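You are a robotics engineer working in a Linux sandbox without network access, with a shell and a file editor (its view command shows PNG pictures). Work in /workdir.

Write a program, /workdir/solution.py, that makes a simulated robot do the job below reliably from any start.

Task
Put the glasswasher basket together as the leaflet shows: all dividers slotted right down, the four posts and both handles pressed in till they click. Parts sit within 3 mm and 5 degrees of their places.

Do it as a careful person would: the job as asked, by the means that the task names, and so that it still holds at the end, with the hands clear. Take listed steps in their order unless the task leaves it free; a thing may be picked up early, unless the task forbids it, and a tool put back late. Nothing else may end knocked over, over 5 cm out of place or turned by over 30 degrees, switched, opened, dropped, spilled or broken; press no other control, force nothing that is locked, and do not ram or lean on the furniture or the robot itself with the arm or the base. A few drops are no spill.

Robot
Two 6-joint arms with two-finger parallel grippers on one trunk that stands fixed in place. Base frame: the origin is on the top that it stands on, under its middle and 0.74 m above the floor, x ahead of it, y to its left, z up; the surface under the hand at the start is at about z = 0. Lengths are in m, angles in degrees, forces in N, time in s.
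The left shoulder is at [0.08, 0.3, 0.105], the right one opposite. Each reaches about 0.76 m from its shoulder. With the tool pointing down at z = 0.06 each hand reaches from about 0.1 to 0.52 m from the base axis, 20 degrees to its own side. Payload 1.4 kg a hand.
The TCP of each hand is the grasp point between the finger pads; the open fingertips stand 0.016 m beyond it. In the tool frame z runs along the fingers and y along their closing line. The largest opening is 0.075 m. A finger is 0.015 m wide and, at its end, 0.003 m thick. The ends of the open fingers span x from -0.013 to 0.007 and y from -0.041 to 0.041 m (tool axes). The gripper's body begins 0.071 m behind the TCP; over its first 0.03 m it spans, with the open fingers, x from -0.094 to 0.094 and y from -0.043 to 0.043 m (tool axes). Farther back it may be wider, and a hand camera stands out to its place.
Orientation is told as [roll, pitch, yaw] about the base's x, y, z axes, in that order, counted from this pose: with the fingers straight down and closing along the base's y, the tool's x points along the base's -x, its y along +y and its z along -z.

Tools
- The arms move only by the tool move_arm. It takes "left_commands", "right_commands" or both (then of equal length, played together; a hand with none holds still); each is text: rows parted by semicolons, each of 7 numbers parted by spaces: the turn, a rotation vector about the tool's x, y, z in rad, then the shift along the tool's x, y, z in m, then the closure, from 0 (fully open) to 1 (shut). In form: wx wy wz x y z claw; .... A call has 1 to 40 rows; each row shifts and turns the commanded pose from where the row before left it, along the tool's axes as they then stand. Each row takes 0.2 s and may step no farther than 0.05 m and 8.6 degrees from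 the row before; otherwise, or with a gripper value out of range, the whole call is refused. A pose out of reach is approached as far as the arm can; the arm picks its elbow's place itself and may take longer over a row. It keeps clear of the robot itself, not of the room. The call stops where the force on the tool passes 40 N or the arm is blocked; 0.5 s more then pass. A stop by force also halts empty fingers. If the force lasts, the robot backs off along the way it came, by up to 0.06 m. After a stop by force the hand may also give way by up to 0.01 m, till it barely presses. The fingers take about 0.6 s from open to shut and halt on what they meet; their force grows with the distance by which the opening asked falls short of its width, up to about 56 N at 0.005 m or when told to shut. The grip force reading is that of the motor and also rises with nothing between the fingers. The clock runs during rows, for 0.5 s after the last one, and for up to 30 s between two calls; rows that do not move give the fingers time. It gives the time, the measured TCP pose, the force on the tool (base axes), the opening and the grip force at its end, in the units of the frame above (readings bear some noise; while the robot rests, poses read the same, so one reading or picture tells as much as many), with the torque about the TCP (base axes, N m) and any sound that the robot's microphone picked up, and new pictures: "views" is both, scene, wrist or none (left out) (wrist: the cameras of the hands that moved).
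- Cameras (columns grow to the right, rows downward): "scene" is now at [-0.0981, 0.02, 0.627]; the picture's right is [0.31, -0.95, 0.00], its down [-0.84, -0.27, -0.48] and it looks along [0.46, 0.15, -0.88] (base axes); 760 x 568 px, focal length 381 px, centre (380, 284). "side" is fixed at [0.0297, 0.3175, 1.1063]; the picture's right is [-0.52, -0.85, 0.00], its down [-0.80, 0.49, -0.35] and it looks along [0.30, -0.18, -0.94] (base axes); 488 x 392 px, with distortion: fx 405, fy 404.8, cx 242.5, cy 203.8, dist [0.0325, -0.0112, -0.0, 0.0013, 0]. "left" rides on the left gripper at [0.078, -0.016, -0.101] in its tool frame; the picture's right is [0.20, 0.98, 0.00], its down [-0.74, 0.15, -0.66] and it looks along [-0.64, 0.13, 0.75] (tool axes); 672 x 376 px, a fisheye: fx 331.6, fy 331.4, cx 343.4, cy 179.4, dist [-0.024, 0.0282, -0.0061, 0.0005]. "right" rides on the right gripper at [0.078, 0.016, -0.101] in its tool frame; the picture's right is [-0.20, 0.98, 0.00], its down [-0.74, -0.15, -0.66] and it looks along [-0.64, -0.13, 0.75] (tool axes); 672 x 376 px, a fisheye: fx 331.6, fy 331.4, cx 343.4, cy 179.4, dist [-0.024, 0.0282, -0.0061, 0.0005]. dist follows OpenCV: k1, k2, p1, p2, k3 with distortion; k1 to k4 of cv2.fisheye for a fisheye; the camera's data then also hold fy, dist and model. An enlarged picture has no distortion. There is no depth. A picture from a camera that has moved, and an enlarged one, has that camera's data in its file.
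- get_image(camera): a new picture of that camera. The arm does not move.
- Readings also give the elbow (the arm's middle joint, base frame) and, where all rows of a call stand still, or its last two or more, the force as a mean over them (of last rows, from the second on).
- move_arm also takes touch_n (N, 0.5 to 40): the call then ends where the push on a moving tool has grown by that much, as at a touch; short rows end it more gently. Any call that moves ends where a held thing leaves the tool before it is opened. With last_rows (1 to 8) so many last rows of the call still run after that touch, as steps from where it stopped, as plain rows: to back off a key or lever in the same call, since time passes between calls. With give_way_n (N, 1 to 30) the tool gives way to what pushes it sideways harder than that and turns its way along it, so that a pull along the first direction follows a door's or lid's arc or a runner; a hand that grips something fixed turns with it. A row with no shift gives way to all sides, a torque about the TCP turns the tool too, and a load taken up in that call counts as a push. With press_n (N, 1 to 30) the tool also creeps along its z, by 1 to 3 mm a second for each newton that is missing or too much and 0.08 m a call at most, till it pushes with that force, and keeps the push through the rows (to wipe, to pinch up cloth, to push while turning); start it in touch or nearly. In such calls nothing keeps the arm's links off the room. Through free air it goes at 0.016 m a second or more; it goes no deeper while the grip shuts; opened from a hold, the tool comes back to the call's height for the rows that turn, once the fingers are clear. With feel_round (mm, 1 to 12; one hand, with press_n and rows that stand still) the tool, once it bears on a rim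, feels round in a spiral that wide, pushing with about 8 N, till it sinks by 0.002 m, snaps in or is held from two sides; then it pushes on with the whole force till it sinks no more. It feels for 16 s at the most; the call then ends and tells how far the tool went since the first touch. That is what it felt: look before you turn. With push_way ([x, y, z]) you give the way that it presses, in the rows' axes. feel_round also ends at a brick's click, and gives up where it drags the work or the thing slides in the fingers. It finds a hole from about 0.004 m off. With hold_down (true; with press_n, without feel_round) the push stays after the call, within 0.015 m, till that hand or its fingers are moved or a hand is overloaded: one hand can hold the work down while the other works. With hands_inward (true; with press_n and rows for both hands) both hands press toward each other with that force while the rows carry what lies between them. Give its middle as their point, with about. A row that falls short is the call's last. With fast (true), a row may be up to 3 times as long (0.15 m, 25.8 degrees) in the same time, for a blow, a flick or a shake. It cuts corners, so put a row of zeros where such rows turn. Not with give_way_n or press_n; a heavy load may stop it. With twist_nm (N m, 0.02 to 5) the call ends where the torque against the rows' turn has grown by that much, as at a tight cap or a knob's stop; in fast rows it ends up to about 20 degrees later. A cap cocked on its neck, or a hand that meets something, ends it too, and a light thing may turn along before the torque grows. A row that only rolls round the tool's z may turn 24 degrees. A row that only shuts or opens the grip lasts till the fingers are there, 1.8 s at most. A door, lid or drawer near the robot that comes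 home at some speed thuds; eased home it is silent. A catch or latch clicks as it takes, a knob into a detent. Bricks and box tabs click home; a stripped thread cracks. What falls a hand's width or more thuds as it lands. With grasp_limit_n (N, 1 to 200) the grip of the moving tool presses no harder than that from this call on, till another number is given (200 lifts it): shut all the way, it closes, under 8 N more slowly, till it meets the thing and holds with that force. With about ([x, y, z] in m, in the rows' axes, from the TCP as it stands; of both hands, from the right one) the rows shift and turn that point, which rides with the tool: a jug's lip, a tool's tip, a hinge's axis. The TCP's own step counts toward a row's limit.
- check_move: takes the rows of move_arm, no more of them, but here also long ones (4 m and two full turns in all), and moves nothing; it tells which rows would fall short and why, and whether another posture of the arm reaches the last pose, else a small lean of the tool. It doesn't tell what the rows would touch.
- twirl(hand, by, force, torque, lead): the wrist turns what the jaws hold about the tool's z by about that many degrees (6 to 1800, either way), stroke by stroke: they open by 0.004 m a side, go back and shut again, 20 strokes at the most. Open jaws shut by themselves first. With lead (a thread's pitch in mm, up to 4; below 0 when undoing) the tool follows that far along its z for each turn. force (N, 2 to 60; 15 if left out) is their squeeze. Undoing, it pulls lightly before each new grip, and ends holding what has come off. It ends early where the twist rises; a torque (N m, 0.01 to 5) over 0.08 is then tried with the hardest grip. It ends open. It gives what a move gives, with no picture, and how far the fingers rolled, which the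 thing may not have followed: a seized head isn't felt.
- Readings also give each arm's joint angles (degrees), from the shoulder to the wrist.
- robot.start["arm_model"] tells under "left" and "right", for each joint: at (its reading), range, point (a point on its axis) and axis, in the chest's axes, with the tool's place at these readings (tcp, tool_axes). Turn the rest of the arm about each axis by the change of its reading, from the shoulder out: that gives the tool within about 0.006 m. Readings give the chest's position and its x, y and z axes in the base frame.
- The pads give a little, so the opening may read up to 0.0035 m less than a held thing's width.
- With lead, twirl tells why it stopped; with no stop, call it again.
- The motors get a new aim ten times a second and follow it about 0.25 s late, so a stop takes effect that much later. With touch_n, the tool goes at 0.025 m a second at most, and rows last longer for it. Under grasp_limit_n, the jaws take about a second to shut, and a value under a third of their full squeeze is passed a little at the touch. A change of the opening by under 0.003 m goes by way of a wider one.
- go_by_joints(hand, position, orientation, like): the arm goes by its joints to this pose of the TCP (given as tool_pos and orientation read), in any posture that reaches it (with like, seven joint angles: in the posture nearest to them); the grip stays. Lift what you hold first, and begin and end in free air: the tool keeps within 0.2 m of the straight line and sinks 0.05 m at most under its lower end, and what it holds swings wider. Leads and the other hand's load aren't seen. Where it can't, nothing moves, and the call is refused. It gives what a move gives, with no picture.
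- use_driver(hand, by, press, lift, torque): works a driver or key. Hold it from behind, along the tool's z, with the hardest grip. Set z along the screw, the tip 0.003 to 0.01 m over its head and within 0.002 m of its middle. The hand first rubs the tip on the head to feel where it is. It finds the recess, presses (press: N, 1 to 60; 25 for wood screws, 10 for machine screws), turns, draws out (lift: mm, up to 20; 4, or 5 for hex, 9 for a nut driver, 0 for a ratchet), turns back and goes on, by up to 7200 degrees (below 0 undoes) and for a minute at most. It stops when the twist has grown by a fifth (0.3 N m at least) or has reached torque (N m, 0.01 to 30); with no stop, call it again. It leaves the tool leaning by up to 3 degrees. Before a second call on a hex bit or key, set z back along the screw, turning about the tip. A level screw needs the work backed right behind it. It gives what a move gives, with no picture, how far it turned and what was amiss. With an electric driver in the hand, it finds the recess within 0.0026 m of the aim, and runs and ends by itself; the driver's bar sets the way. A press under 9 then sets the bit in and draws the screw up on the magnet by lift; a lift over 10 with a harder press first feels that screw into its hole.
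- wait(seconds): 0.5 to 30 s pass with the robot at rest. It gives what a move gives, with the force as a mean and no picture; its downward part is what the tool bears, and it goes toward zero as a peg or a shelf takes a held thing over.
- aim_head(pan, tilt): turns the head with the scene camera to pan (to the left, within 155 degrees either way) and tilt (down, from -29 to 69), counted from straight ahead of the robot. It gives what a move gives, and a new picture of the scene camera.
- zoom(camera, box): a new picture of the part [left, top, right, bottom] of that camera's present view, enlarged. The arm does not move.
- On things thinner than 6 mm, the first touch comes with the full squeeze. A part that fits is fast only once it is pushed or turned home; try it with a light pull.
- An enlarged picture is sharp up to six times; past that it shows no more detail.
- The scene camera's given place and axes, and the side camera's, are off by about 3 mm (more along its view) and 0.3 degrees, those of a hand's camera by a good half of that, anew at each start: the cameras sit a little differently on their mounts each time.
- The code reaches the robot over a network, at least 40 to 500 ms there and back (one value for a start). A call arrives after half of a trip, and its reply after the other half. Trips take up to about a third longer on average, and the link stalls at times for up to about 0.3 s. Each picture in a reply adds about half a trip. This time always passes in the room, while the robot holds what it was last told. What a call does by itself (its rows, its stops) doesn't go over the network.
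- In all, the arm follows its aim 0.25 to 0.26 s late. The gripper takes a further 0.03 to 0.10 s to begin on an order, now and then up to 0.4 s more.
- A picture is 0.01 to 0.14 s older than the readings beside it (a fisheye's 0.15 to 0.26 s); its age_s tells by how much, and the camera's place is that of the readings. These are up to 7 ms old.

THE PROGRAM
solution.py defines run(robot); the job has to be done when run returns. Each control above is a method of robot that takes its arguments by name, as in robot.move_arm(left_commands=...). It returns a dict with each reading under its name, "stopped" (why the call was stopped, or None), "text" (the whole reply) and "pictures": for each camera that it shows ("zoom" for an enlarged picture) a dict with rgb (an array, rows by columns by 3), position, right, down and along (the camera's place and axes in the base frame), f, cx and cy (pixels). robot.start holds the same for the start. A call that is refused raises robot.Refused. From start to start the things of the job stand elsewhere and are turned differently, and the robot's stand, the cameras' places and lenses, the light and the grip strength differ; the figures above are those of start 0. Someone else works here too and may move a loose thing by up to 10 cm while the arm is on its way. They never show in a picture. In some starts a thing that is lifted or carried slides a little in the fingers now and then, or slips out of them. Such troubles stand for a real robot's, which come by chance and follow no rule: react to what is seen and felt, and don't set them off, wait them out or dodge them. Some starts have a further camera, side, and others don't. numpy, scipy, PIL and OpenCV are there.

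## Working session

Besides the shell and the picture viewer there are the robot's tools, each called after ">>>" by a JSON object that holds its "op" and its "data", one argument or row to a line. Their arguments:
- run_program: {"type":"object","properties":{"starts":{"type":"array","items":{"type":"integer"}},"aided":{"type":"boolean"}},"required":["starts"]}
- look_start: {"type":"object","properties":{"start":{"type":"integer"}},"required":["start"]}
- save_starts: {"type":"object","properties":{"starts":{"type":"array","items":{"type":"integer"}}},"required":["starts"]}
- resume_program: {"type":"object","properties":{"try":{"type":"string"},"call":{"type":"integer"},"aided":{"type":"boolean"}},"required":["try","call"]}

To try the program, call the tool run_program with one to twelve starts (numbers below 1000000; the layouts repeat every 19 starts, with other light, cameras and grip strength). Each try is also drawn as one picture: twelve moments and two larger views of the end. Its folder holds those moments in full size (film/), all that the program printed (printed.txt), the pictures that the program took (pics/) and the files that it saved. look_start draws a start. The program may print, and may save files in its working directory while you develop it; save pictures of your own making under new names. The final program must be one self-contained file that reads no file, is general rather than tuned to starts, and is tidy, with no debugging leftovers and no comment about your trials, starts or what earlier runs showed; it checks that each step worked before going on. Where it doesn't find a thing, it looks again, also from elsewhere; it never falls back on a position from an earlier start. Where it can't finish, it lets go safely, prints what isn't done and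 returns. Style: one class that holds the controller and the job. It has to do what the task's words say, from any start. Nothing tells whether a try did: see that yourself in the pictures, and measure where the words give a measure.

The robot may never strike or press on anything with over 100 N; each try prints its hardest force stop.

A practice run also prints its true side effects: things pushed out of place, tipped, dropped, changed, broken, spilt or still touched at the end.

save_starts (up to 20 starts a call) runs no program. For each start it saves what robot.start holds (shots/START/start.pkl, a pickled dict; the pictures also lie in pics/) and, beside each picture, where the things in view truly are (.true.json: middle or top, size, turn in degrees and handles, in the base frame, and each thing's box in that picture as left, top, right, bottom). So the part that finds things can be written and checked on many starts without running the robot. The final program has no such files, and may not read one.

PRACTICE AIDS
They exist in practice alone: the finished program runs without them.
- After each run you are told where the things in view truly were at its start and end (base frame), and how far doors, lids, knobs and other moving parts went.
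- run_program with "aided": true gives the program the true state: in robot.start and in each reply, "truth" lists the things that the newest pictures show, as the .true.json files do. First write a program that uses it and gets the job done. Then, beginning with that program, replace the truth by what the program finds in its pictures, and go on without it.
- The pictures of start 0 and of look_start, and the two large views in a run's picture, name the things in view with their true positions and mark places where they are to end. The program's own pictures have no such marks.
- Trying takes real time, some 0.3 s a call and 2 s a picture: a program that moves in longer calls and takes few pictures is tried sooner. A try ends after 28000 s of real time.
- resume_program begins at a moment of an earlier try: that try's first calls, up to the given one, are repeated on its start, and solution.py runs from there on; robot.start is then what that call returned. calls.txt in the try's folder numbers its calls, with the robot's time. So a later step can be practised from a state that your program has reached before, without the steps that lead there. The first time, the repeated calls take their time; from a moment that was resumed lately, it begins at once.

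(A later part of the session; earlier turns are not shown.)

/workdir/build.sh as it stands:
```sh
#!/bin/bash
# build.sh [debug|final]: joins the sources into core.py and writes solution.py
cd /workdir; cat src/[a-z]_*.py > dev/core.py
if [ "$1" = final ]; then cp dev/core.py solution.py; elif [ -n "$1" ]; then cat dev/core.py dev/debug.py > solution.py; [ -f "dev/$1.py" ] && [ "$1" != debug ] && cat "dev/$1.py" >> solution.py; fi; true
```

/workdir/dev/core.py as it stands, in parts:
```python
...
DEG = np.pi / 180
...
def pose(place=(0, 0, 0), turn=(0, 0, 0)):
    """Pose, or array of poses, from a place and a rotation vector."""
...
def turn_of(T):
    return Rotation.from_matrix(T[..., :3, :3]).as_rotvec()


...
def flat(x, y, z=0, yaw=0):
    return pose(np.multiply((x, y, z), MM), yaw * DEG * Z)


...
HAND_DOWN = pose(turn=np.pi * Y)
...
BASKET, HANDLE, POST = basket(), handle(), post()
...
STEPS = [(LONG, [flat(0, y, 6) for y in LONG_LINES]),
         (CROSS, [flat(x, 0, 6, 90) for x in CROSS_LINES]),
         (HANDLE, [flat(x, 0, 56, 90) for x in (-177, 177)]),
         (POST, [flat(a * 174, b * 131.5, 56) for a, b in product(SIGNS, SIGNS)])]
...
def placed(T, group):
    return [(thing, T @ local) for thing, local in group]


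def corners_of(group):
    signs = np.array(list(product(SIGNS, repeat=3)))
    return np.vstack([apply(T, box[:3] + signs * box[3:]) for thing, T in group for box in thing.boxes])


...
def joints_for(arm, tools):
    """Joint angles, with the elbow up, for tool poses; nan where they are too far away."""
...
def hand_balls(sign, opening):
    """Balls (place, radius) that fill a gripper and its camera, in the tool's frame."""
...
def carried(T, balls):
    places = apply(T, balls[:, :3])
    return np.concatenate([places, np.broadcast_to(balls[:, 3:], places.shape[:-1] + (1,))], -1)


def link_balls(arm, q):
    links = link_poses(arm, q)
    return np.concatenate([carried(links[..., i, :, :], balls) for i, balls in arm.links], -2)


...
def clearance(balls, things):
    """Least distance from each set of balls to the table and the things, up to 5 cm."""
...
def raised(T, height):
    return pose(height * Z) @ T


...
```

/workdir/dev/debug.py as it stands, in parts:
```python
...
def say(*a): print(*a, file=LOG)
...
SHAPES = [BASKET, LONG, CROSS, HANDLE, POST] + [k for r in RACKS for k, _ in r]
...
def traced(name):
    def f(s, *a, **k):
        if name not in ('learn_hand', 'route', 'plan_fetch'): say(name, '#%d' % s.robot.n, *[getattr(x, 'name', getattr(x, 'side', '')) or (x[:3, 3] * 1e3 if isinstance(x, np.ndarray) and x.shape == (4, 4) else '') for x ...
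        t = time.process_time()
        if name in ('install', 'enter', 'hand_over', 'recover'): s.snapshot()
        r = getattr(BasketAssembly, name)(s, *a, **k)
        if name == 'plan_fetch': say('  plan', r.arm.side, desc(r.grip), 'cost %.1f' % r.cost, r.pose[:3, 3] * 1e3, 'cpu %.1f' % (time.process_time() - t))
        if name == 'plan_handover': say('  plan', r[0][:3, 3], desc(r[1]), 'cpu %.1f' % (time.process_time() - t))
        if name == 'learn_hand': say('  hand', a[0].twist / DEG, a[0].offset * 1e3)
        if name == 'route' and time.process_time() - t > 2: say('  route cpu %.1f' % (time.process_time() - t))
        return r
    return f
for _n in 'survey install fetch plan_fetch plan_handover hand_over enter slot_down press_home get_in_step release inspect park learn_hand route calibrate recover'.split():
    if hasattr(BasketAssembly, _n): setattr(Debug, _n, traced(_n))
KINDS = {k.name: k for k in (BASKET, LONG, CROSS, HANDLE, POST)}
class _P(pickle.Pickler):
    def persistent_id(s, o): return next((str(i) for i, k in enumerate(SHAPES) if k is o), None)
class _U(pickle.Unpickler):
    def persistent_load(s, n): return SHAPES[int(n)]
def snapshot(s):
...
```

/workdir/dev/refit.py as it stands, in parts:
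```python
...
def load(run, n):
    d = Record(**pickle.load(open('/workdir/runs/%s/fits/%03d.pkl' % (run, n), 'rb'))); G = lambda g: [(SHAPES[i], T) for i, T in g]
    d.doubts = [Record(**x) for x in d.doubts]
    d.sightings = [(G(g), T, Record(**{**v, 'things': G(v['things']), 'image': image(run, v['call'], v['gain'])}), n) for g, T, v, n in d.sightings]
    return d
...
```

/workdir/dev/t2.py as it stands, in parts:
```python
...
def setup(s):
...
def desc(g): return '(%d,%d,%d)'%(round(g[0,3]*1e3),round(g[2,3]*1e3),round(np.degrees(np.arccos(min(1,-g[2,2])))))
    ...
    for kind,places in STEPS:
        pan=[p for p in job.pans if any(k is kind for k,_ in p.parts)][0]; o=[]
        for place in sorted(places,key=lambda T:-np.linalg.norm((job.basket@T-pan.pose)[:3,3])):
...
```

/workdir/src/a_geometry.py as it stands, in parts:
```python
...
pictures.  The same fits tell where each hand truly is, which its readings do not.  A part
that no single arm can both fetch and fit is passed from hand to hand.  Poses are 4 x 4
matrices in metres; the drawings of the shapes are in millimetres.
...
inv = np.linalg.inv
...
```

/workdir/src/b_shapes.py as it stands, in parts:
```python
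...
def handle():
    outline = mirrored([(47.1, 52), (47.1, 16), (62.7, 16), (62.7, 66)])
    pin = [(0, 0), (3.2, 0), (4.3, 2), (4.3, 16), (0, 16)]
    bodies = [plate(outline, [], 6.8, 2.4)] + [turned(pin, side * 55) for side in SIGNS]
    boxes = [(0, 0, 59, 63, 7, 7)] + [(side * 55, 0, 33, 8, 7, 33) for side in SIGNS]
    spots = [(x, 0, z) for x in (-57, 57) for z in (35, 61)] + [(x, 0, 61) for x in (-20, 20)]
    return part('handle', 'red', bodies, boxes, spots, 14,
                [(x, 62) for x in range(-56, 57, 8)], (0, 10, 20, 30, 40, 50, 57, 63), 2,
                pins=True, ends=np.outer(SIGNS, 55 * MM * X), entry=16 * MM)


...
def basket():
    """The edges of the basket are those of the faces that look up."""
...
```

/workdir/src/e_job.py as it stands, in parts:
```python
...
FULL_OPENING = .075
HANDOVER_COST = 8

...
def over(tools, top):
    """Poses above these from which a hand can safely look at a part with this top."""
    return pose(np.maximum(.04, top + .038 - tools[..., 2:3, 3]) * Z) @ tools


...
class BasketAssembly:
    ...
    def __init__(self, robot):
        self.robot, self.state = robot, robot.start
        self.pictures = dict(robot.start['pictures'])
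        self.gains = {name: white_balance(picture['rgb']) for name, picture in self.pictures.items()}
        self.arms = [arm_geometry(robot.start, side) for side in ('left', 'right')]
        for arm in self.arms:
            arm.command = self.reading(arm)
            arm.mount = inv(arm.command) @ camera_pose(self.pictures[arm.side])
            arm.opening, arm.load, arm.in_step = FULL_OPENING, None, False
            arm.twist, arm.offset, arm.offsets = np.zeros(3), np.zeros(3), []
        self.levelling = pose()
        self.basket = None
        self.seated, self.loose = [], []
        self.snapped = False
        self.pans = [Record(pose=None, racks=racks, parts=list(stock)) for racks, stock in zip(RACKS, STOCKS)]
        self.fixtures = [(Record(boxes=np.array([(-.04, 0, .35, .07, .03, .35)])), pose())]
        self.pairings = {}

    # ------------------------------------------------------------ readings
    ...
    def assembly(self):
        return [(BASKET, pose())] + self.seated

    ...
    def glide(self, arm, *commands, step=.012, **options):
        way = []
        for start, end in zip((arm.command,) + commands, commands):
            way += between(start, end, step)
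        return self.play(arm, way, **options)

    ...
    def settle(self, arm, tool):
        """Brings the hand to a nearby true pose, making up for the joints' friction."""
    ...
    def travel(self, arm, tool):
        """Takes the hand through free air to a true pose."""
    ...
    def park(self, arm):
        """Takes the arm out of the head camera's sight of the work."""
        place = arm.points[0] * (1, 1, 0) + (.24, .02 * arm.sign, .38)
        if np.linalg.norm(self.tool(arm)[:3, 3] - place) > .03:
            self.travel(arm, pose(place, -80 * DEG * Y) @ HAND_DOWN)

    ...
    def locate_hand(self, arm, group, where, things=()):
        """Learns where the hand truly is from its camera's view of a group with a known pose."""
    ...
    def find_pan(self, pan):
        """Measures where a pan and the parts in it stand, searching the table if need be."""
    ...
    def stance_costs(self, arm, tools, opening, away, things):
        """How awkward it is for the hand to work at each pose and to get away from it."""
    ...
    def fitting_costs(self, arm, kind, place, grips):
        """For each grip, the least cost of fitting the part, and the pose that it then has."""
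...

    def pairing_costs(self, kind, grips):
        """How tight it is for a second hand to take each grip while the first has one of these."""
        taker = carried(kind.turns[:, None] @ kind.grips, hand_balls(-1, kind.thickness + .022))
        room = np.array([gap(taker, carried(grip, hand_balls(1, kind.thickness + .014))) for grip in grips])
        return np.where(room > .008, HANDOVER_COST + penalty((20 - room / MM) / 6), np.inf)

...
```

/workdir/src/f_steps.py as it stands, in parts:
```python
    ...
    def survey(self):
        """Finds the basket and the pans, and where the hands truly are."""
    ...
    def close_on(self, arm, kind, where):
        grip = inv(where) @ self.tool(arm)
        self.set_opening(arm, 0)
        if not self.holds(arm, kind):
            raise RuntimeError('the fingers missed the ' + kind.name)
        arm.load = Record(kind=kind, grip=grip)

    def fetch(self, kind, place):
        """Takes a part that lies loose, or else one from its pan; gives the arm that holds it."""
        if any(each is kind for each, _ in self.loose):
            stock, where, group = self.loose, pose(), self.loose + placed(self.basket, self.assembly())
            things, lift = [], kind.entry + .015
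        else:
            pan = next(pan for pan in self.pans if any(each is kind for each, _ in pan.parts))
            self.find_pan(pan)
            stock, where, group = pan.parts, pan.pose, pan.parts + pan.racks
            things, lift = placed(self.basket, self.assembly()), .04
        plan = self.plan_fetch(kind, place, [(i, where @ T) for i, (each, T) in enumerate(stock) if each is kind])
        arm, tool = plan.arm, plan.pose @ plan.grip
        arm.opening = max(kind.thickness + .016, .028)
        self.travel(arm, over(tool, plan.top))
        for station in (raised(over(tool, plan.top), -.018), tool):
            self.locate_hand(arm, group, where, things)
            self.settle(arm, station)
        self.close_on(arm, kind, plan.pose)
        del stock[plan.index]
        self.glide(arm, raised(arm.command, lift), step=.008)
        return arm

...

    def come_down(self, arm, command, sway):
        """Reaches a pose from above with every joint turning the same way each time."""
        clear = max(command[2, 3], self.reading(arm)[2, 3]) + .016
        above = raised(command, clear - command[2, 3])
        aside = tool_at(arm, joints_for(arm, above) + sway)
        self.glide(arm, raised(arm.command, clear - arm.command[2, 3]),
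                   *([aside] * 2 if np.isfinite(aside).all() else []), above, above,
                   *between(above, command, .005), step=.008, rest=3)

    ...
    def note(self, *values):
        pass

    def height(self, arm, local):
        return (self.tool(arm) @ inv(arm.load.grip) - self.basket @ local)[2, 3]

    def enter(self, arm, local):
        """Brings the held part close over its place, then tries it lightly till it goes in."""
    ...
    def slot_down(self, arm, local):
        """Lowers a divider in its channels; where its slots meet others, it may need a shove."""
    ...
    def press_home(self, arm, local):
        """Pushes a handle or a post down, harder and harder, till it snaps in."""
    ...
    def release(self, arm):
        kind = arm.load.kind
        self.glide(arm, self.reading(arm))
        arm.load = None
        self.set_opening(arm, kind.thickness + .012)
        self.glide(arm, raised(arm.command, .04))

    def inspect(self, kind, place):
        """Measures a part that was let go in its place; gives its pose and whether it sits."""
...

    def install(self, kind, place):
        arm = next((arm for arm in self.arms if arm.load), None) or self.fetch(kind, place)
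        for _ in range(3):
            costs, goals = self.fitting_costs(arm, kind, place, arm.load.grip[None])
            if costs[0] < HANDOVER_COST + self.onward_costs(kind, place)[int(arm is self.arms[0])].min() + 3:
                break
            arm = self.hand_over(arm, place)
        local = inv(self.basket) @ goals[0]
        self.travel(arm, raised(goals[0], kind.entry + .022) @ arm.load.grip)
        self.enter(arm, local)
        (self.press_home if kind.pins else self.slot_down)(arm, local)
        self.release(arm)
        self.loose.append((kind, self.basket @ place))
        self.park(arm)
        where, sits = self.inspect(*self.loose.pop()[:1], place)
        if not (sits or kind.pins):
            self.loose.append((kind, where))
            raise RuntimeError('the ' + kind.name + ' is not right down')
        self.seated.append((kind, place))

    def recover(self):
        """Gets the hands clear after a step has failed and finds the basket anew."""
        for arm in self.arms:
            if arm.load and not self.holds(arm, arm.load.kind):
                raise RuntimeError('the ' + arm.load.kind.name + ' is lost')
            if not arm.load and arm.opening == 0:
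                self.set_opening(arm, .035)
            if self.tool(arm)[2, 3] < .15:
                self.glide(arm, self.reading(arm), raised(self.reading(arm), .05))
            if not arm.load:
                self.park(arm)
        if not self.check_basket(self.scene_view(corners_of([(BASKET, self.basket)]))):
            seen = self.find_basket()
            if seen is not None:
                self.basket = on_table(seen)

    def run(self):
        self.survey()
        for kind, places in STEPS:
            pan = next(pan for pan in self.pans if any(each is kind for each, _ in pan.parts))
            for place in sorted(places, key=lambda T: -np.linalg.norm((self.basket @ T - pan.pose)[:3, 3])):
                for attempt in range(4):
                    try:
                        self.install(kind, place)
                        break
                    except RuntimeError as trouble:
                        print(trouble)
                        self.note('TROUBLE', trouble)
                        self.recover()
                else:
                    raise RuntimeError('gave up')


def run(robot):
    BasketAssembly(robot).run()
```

```bash
cd /workdir/dev && export OMP_NUM_THREADS=1 && cat > t5.py <<'E'
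from t2 import *
job=setup(16)
pan=job.pans[0]; arm=job.arms[0]
pan.parts=[p for p in pan.parts if p[0] is HANDLE]
print(np.degrees(arm.limits[2]), arm.points[:2])
far=max(pan.parts,key=lambda p:np.linalg.norm((pan.pose@p[1])[:3,3]-arm.points[1])); pan.parts=[far]
where=pan.pose@far[1]; print(where[:3,3], turn_of(where)/DEG)
things=job.things()
res=[]
for turn in HANDLE.turns:
  for u in (-56,-48,-40):
    for z in (62,):
      for tilt in (50,57,63,70):
        for yaw in (0,):
          g=flat(u,0,z)@pose(turn=-tilt*DEG*Y)@HAND_DOWN
          T=where@turn@g
          row=[]
          for lift in (0,.02,.04):
              q=joints_for(arm,raised(T,lift)); row.append(np.round(q[2]/DEG,1))
          q=joints_for(arm,T)
          if np.isfinite(q).all():
              balls=np.vstack([carried(T,hand_balls(1,.03)),link_balls(arm,q)[7:]])
              print(u,z,tilt,row,np.round(q/DEG),'clear %.1f'%(clearance(balls,things)*1e3))
E
python3 t5.py; python3 -c "
import json,glob
for s in (16,35,54,73):
    for f in glob.glob('/workdir/shots/%d/pics/*scene*.true.json'%s):
        d=json.load(open(f)); d=d if isinstance(d,list) else d.get('things',d)
        print(s,[(t['name'],t.get('centre')) for t in d if 'handle' in t['name']])
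"
```

```text
[ 23.75 175.  ] [[0.06  0.3   0.064]
 [0.08  0.3   0.105]]
[0.753 0.341 0.006] [  0.   0. -37.]
-56 62 63 [np.float64(37.1), np.float64(30.3), np.float64(nan)] [-16.  64.  37.  29.  45. -31.] clear 2.2
-56 62 70 [np.float64(53.2), np.float64(50.1), np.float64(46.1)] [-17.  59.  53.   9.  41. -25.] clear -12.9
-48 62 63 [np.float64(31.8), np.float64(21.2), np.float64(nan)] [-15.  67.  32.  31.  45. -30.] clear 2.2
-48 62 70 [np.float64(50.2), np.float64(46.9), np.float64(42.6)] [-16.  61.  50.  10.  41. -24.] clear -12.9
-40 62 63 [np.float64(23.7), np.float64(nan), np.float64(nan)] [-14.  71.  24.  34.  46. -30.] clear 2.2
-40 62 70 [np.float64(46.9), np.float64(43.3), np.float64(38.4)] [-15.  62.  47.  12.  42. -24.] clear -12.9
16 [('basket handle', [0.617, 0.443, 0.039]), ('basket handle', [0.753, 0.341, 0.039]), ('basket handle pan', [0.652, 0.348, 0.012])]
35 [('basket handle', [0.617, 0.443, 0.039]), ('basket handle', [0.753, 0.341, 0.039]), ('basket handle pan', [0.652, 0.348, 0.012])]
54 [('basket handle', [0.617, 0.443, 0.039]), ('basket handle', [0.753, 0.341, 0.039]), ('basket handle pan', [0.652, 0.348, 0.012])]
73 [('basket handle', [0.617, 0.443, 0.039]), ('basket handle', [0.753, 0.341, 0.039]), ('basket handle pan', [0.652, 0.348, 0.012])]
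```

```bash
cd /workdir && export OMP_NUM_THREADS=1 && cp -r src src_handover && python3 - <<'E'
import re
p='src/e_job.py'; s=open(p).read()
s=s.replace("HANDOVER_COST = 8","RELAY_COST = 5")
s=s.replace('''    return pose(np.maximum(.04, top + .038 - tools[..., 2:3, 3]) * Z) @ tools
''','''    back = tools @ pose(-.025 * Z)
    return pose(np.maximum(.015, top + .038 - back[..., 2:3, 3]) * Z) @ back
''')
s=s.replace("        self.pairings = {}\n","")
i=s.index("    def pairing_costs")
s=s[:i]+'''    def plan_carry(self, kind, sources, place):
        """The easiest way for one arm to take a part from one of these poses into a place."""
        things, plans = self.things(), []
        for arm in self.arms:
            fitting = self.fitting_costs(arm, kind, place, kind.grips)[0] + (kind.grips[:, 0, 3] / .1) ** 2
            for index, where in sources:
                top = corners_of([(kind, where)])[:, 2].max()
                parts = where @ kind.turns
                costs = fitting + self.stance_costs(arm, parts[:, None] @ kind.grips, kind.thickness + .016,
                                                    lambda T: over(T, top), things + [(kind, where)])
                i, j = np.unravel_index(costs.argmin(), costs.shape)
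                plans.append(Record(cost=costs[i, j], arm=arm, index=index, pose=parts[i],
                                    grip=kind.grips[j], top=top, place=place))
        return min(plans, key=lambda plan: plan.cost)

    def plan(self, kind, sources, places):
        """What to carry next, and where.  The hardest place comes first; if no arm does well both
        at the part and at that place, the part is first stood in another place."""
        plans = sorted((self.plan_carry(kind, sources, place) for place in places), key=lambda plan: -plan.cost)
        best = plans[0]
        best.goal, least = best.place, best.cost
        for first in plans[1:]:
            if first.cost + RELAY_COST < least:
                cost = first.cost + RELAY_COST + self.plan_carry(kind, [(0, self.basket @ first.place)], best.goal).cost
                if cost < least:
                    first.goal, best, least = best.goal, first, cost
        if not np.isfinite(least):
            raise RuntimeError('no way to bring a ' + kind.name + ' to its place')
        return best
'''
open(p,'w').write(s)
p='src/b_shapes.py'; s=open(p).read()
s=s.replace("[(x, 62) for x in range(-56, 57, 8)]","[(x, 63) for x in range(-56, 57, 8)]")
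open(p,'w').write(s)
p='dev/t2.py'; s=open(p).read()
i=s.index("        pan=[p for p")
s=s[:i]+'''        pan=[p for p in job.pans if any(k is kind for k,_ in p.parts)][0]; o=[]; places=list(places)
        while places:
            try:
                p=job.plan(kind,[(i,pan.pose@T) for i,(k,T) in enumerate(pan.parts) if k is kind],places); txt='%s%s %.1f'%(p.arm.side[0],desc(p.grip),p.cost)
                del pan.parts[p.index]
                if p.goal is not p.place:
                    g=job.plan_carry(kind,[(0,job.basket@p.place)],p.goal); txt+=' R %s%s %.1f'%(g.arm.side[0],desc(g.grip),g.cost)
                place=p.goal
            except RuntimeError as e: txt='FAIL '+str(e); place=places[0]
            places=[q for q in places if q is not place]
            o.append(txt); job.seated.append((kind,place))
        print('  ',kind.name,' | '.join(o))
    print('  time %.1f'%(time.time()-t))
'''
open(p,'w').write(s)
E
./build.sh; cd dev; (python3 t2.py 0 1 2 3 4 5 6 7 8 9 > /tmp/a.txt &  python3 t2.py 10 11 12 13 14 15 16 17 18 > /tmp/b.txt; wait); cat /tmp/a.txt /tmp/b.txt
```

```text
layout 0
   long divider l(0,53,20) 2.5 | l(0,53,20) 2.5
   cross divider l(-18,53,20) 4.7 | r(0,53,30) 4.4 | l(-18,53,30) 5.2 | l(-65,53,50) 8.9
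   handle l(24,63,20) 3.2 | l(0,63,30) 2.9
   post l(0,76,40) 10.0 | l(0,76,50) 7.0 | r(0,76,20) 4.9 | r(0,46,30) 3.6
  time 5.3
layout 1
   long divider l(0,53,20) 2.5 | l(15,53,20) 2.2
   cross divider r(0,53,30) 5.6 | r(0,53,10) 5.0 | r(0,53,20) 4.1 | r(0,53,20) 3.9
   handle l(8,63,57) 7.0 | l(16,63,10) 3.8
   post r(0,76,50) 7.3 | r(0,76,30) 5.9 | r(0,61,20) 5.1 | r(0,61,20) 2.1
  time 5.1
layout 2
   long divider l(0,53,20) 2.5 | l(15,53,20) 2.3
   cross divider r(0,53,30) 5.2 | r(0,53,30) 5.0 | r(0,53,20) 4.9 | r(0,53,20) 3.8
   handle l(0,63,57) 7.1 | l(-8,63,20) 4.1
   post r(0,76,50) 8.2 | r(0,76,30) 6.6 | r(0,76,20) 5.2 | r(0,76,40) 4.4
  time 4.6
layout 3
   long divider l(0,53,20) 4.1 | l(15,53,20) 3.8
   cross divider r(0,53,20) 2.5 | r(0,53,20) 2.5 | r(0,53,20) 2.5 | r(0,53,20) 2.5
   handle l(0,63,50) 4.2 | l(0,63,20) 4.1
   post r(0,76,20) 7.5 | r(0,76,50) 7.4 | r(0,76,50) 7.3 | r(0,46,20) 3.4
  time 4.7
layout 4
   long divider l(0,53,20) 2.5 | l(0,53,20) 2.5
   cross divider r(-65,53,50) 10.6 | r(0,53,10) 5.2 | r(0,53,30) 4.3 | r(0,53,20) 3.7
   handle l(24,63,40) 4.8 | l(0,63,30) 3.6
   post r(0,76,60) 9.5 | r(0,76,40) 6.3 | r(0,76,20) 3.1 | r(0,76,30) 2.2
  time 5.6
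layout 5
   long divider l(0,53,30) 2.6 | l(0,53,20) 2.5
   cross divider r(-18,53,40) 6.1 | r(0,53,10) 4.8 | r(0,53,30) 3.8 | r(0,53,20) 3.7
   handle l(-16,63,50) 6.4 | l(-16,63,30) 3.8
   post r(0,76,60) 8.2 | r(0,76,40) 6.3 | r(0,61,20) 3.9 | r(0,76,30) 2.2
  time 4.9
layout 6
   long divider l(0,53,20) 2.5 | l(15,53,20) 2.2
   cross divider r(0,53,20) 5.3 | r(0,53,10) 4.2 | r(0,53,30) 3.9 | r(0,53,20) 3.7
   handle l(40,63,10) 4.1 R r(-24,63,50) 5.5 | l(16,63,20) 4.3
   post r(0,76,50) 8.4 | r(0,76,40) 6.4 | r(0,76,20) 5.5 | r(0,46,20) 2.1
  time 5.0
layout 7
   long divider l(-15,53,30) 2.8 | l(0,53,30) 2.6
   cross divider r(0,53,10) 5.2 | r(0,53,10) 4.2 | r(0,53,10) 3.4 | r(0,53,20) 3.3
   handle l(32,63,20) 4.8 R r(-8,63,40) 3.4 | l(32,63,20) 4.8
   post r(0,76,50) 7.3 | r(0,76,40) 6.3 | r(0,76,30) 5.3 | r(0,46,20) 2.1
  time 4.5
layout 8
   long divider l(0,53,20) 2.5 | l(0,53,20) 2.5
   cross divider r(-65,53,50) 10.8 | r(0,53,10) 5.2 | r(0,53,30) 4.3 | r(0,53,20) 3.7
   handle l(24,63,40) 4.7 | l(0,63,30) 3.6
   post r(0,76,60) 9.5 | r(0,76,40) 6.3 | r(0,76,20) 5.0 | r(0,76,30) 2.2
  time 5.7
layout 9
   long divider l(0,53,20) 2.6 | l(0,53,20) 2.5
   cross divider l(0,53,20) 4.9 | l(-18,53,30) 4.9 | l(-18,53,30) 5.1 | l(-65,53,50) 9.6
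   handle l(8,63,20) 3.5 | l(-8,63,20) 2.8
   post l(0,76,40) 5.0 | l(0,76,40) 6.1 | r(0,76,40) 4.9 | r(0,76,20) 3.3
  time 5.3
layout 10
   long divider l(0,53,20) 2.5 | l(0,53,20) 2.5
   cross divider r(-65,53,50) 10.8 | r(0,53,10) 5.0 | r(0,53,30) 4.6 | r(0,53,20) 3.7
   handle l(0,63,40) 4.7 | l(0,63,20) 3.4
   post r(0,76,60) 10.5 | r(0,76,40) 6.3 | r(0,76,30) 5.2 | r(0,76,20) 2.4
  time 5.4
layout 11
   long divider l(0,53,20) 4.1 | l(0,53,20) 3.7
   cross divider r(0,53,30) 2.6 | r(0,53,20) 2.5 | r(0,53,20) 2.5 | r(0,53,20) 2.5
   handle l(8,63,40) 4.1 | l(0,63,30) 2.2
   post r(0,76,30) 8.3 | r(0,76,50) 8.3 | r(0,76,50) 7.3 | r(0,76,30) 2.2
  time 4.8
layout 12
   long divider l(0,53,20) 2.5 | l(15,53,20) 2.3
   cross divider r(-18,53,40) 6.4 | r(0,53,10) 5.0 | r(0,53,20) 4.1 | r(0,53,30) 3.8
   handle l(-16,63,50) 6.7 | l(16,63,10) 3.8
   post r(0,76,50) 7.3 | r(0,76,30) 6.2 | r(0,76,20) 6.6 | r(0,76,30) 3.2
  time 4.6
layout 13
   long divider l(15,53,10) 2.4 | l(15,53,20) 2.2
   cross divider r(-18,53,40) 6.4 | r(0,53,20) 4.5 | r(0,53,20) 4.5 | r(0,53,30) 4.2
   handle l(16,63,50) 6.1 | l(16,63,10) 3.8
   post r(0,61,60) 9.0 | r(0,76,30) 5.8 | r(0,46,10) 2.5 | r(0,76,30) 2.3
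  time 5.5
layout 14
   long divider l(0,53,20) 2.5 | l(15,53,20) 2.2
   cross divider r(0,53,30) 5.6 | r(0,53,20) 4.9 | r(0,53,30) 4.2 | r(0,53,20) 3.9
   handle l(8,63,57) 7.0 | l(16,63,10) 3.8
   post r(0,76,50) 7.3 | r(0,76,30) 6.6 | r(0,76,20) 6.3 | r(0,61,20) 2.1
  time 4.7
layout 15
   long divider l(0,53,20) 2.5 | l(15,53,20) 2.2
   cross divider r(0,53,20) 5.3 | r(0,53,20) 4.5 | r(0,53,30) 4.3 | r(0,53,20) 3.7
   handle l(16,63,63) 10.1 | l(0,63,30) 4.2
   post r(0,76,50) 7.3 | r(0,76,20) 6.7 | r(0,76,30) 6.8 | r(0,46,20) 2.1
  time 4.8
layout 16
   long divider l(-15,53,30) 4.4 | l(-15,53,40) 5.7
   cross divider l(0,53,20) 2.5 | l(0,53,20) 2.5 | l(0,53,20) 2.5 | l(18,53,20) 5.7
   handle l(0,63,50) 4.9 | l(-56,63,63) 10.5
   post l(0,76,40) 6.0 | l(0,76,50) 6.0 | r(0,76,20) 3.6 | r(0,76,10) 2.8
  time 5.5
layout 17
   long divider l(0,53,20) 2.5 | l(0,53,20) 2.5
   cross divider r(0,53,20) 3.7 R l(0,53,10) 4.2 | r(0,53,30) 5.0 | r(0,53,30) 4.5 | r(0,53,20) 3.7
   handle l(0,63,40) 4.8 | l(-8,63,20) 3.5
   post r(0,61,60) 9.1 | r(0,76,40) 6.7 | r(0,76,20) 3.8 | r(0,76,50) 7.0
  time 5.3
layout 18
   long divider l(0,53,20) 2.5 | l(15,53,10) 2.4
   cross divider l(-18,53,40) 7.3 | r(-18,53,40) 6.4 | r(0,53,20) 5.3 | r(0,53,30) 3.8
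   handle l(24,63,40) 4.5 | l(-16,63,20) 3.6
   post l(0,76,60) 9.5 | r(0,76,50) 7.4 | r(0,76,40) 5.2 | r(0,76,20) 2.1
  time 5.3
```

```bash
cd /workdir && export OMP_NUM_THREADS=1 && python3 - <<'E'
p='src/f_steps.py'; s=open(p).read()
i=s.index("    def fetch(");j=s.index("    def come_down")
s=s[:i]+'''    def fetch(self, kind, places):
        """Takes a part that stands loose, or else one from its pan; gives the plan for it."""
        if any(each is kind for each, _ in self.loose):
            stock, where, group = self.loose, pose(), self.loose + placed(self.basket, self.assembly())
            things, lift = [], kind.entry + .012
        else:
            pan = next(pan for pan in self.pans if any(each is kind for each, _ in pan.parts))
            self.find_pan(pan)
            stock, where, group = pan.parts, pan.pose, pan.parts + pan.racks
            things, lift = placed(self.basket, self.assembly()), .03
        plan = self.plan(kind, [(i, where @ T) for i, (each, T) in enumerate(stock) if each is kind], places)
        arm, tool = plan.arm, plan.pose @ plan.grip
        arm.opening = max(kind.thickness + .016, .028)
        self.travel(arm, over(tool, plan.top))
        for station in (over(tool, plan.top - .018), tool):
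            self.locate_hand(arm, group, where, things)
            self.settle(arm, station)
        self.close_on(arm, kind, plan.pose)
        del stock[plan.index]
        arm.load.place, arm.load.final = plan.place, plan.goal is plan.place
        self.glide(arm, raised(arm.command, lift), step=.008)
        return arm

'''+s[j:]
i=s.index("    def install(");j=s.index("    def recover")
s=s[:i]+'''    def install(self, arm):
        kind, place, final = arm.load.kind, arm.load.place, arm.load.final
        goal = self.fitting_costs(arm, kind, place, arm.load.grip[None])[1][0]
        local = inv(self.basket) @ goal
        self.travel(arm, raised(goal, kind.entry + .022) @ arm.load.grip)
        self.enter(arm, local)
        if not kind.pins:
            self.slot_down(arm, local)
        elif final:
            self.press_home(arm, local)
        else:
            self.glide(arm, raised(arm.command, .002 - self.height(arm, local)), step=.003)
        self.release(arm)
        self.loose.append((kind, self.basket @ place))
        self.park(arm)
        where, sits = self.inspect(*self.loose.pop()[:1], place)
        if final and (sits or kind.pins):
            self.seated.append((kind, place))
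            return
        self.loose.append((kind, where))
        if final:
            raise RuntimeError('the ' + kind.name + ' is not right down')

'''+s[j:]
i=s.index("    def run(self)");j=s.index("def run(robot)")
s=s[:i]+'''    def run(self):
        self.survey()
        troubles = 0
        for kind, places in STEPS:
            while True:
                places = [place for place in places if not any(place is taken for _, taken in self.seated)]
                if not places:
                    break
                try:
                    self.install(next((arm for arm in self.arms if arm.load), None) or self.fetch(kind, places))
                    troubles = 0
                except RuntimeError as trouble:
                    print(trouble)
                    self.note('TROUBLE', trouble)
                    troubles += 1
                    if troubles > 2:
                        raise
                    self.recover()


'''+s[j:]
open(p,'w').write(s)
p='src/e_job.py'; s=open(p).read()
s=s.replace("np.maximum(.015, top + .038 - back[..., 2:3, 3])","np.maximum(0, top + .038 - back[..., 2:3, 3])")
open(p,'w').write(s)
p='src/a_geometry.py'; s=open(p).read()
s=s.replace("is passed from hand to hand.  Poses","is first stood in a place that both reach.  Poses")
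open(p,'w').write(s)
p='dev/debug.py'; s=open(p).read()
s=s.replace("'plan_fetch'","'plan'").replace("plan_fetch plan_handover hand_over","plan").replace("('install', 'enter', 'hand_over', 'recover')","('fetch', 'enter', 'recover')")
s=s.replace("        if name == 'plan_handover': say('  plan', r[0][:3, 3], desc(r[1]), 'cpu %.1f' % (time.process_time() - t))\n","")
s=s.replace("r.pose[:3, 3] * 1e3, 'cpu","r.pose[:3, 3] * 1e3, 'to', r.place[:3, 3] * 1e3, 'RELAY' * (r.goal is not r.place), 'cpu")
s=s.replace("""    def persistent_id(s, o): return next((str(i) for i, k in enumerate(SHAPES) if k is o), None)""","""    def persistent_id(s, o): return next((str(i) for i, k in enumerate(SHAPES + PLACES) if k is o), None)""")
s=s.replace("return SHAPES[int(n)]","return (SHAPES + PLACES)[int(n)]").replace("class _P(","PLACES = [p for _, ps in STEPS for p in ps]\nclass _P(")
open(p,'w').write(s)
E
./build.sh debug; cd dev; python3 t2.py 16 0
```

```text
layout 16
   long divider l(-15,53,30) 4.4 | l(-15,53,40) 5.7
   cross divider l(0,53,20) 2.5 | l(0,53,20) 2.5 | l(0,53,20) 2.5 | l(18,53,20) 5.7
   handle l(0,63,50) 4.9 | l(-56,63,63) 10.5
   post l(0,76,40) 6.0 | l(0,76,50) 6.0 | r(0,76,20) 3.6 | r(0,76,10) 2.8
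  time 5.9
layout 0
   long divider l(0,53,20) 2.5 | l(0,53,20) 2.5
   cross divider l(-18,53,20) 4.7 | r(0,53,30) 4.4 | l(-18,53,30) 5.2 | l(-65,53,50) 8.9
   handle l(24,63,20) 3.2 | l(0,63,30) 2.9
   post l(0,76,40) 10.0 | l(0,76,50) 7.0 | r(0,76,20) 4.9 | r(0,46,30) 3.6
  time 5.3
```

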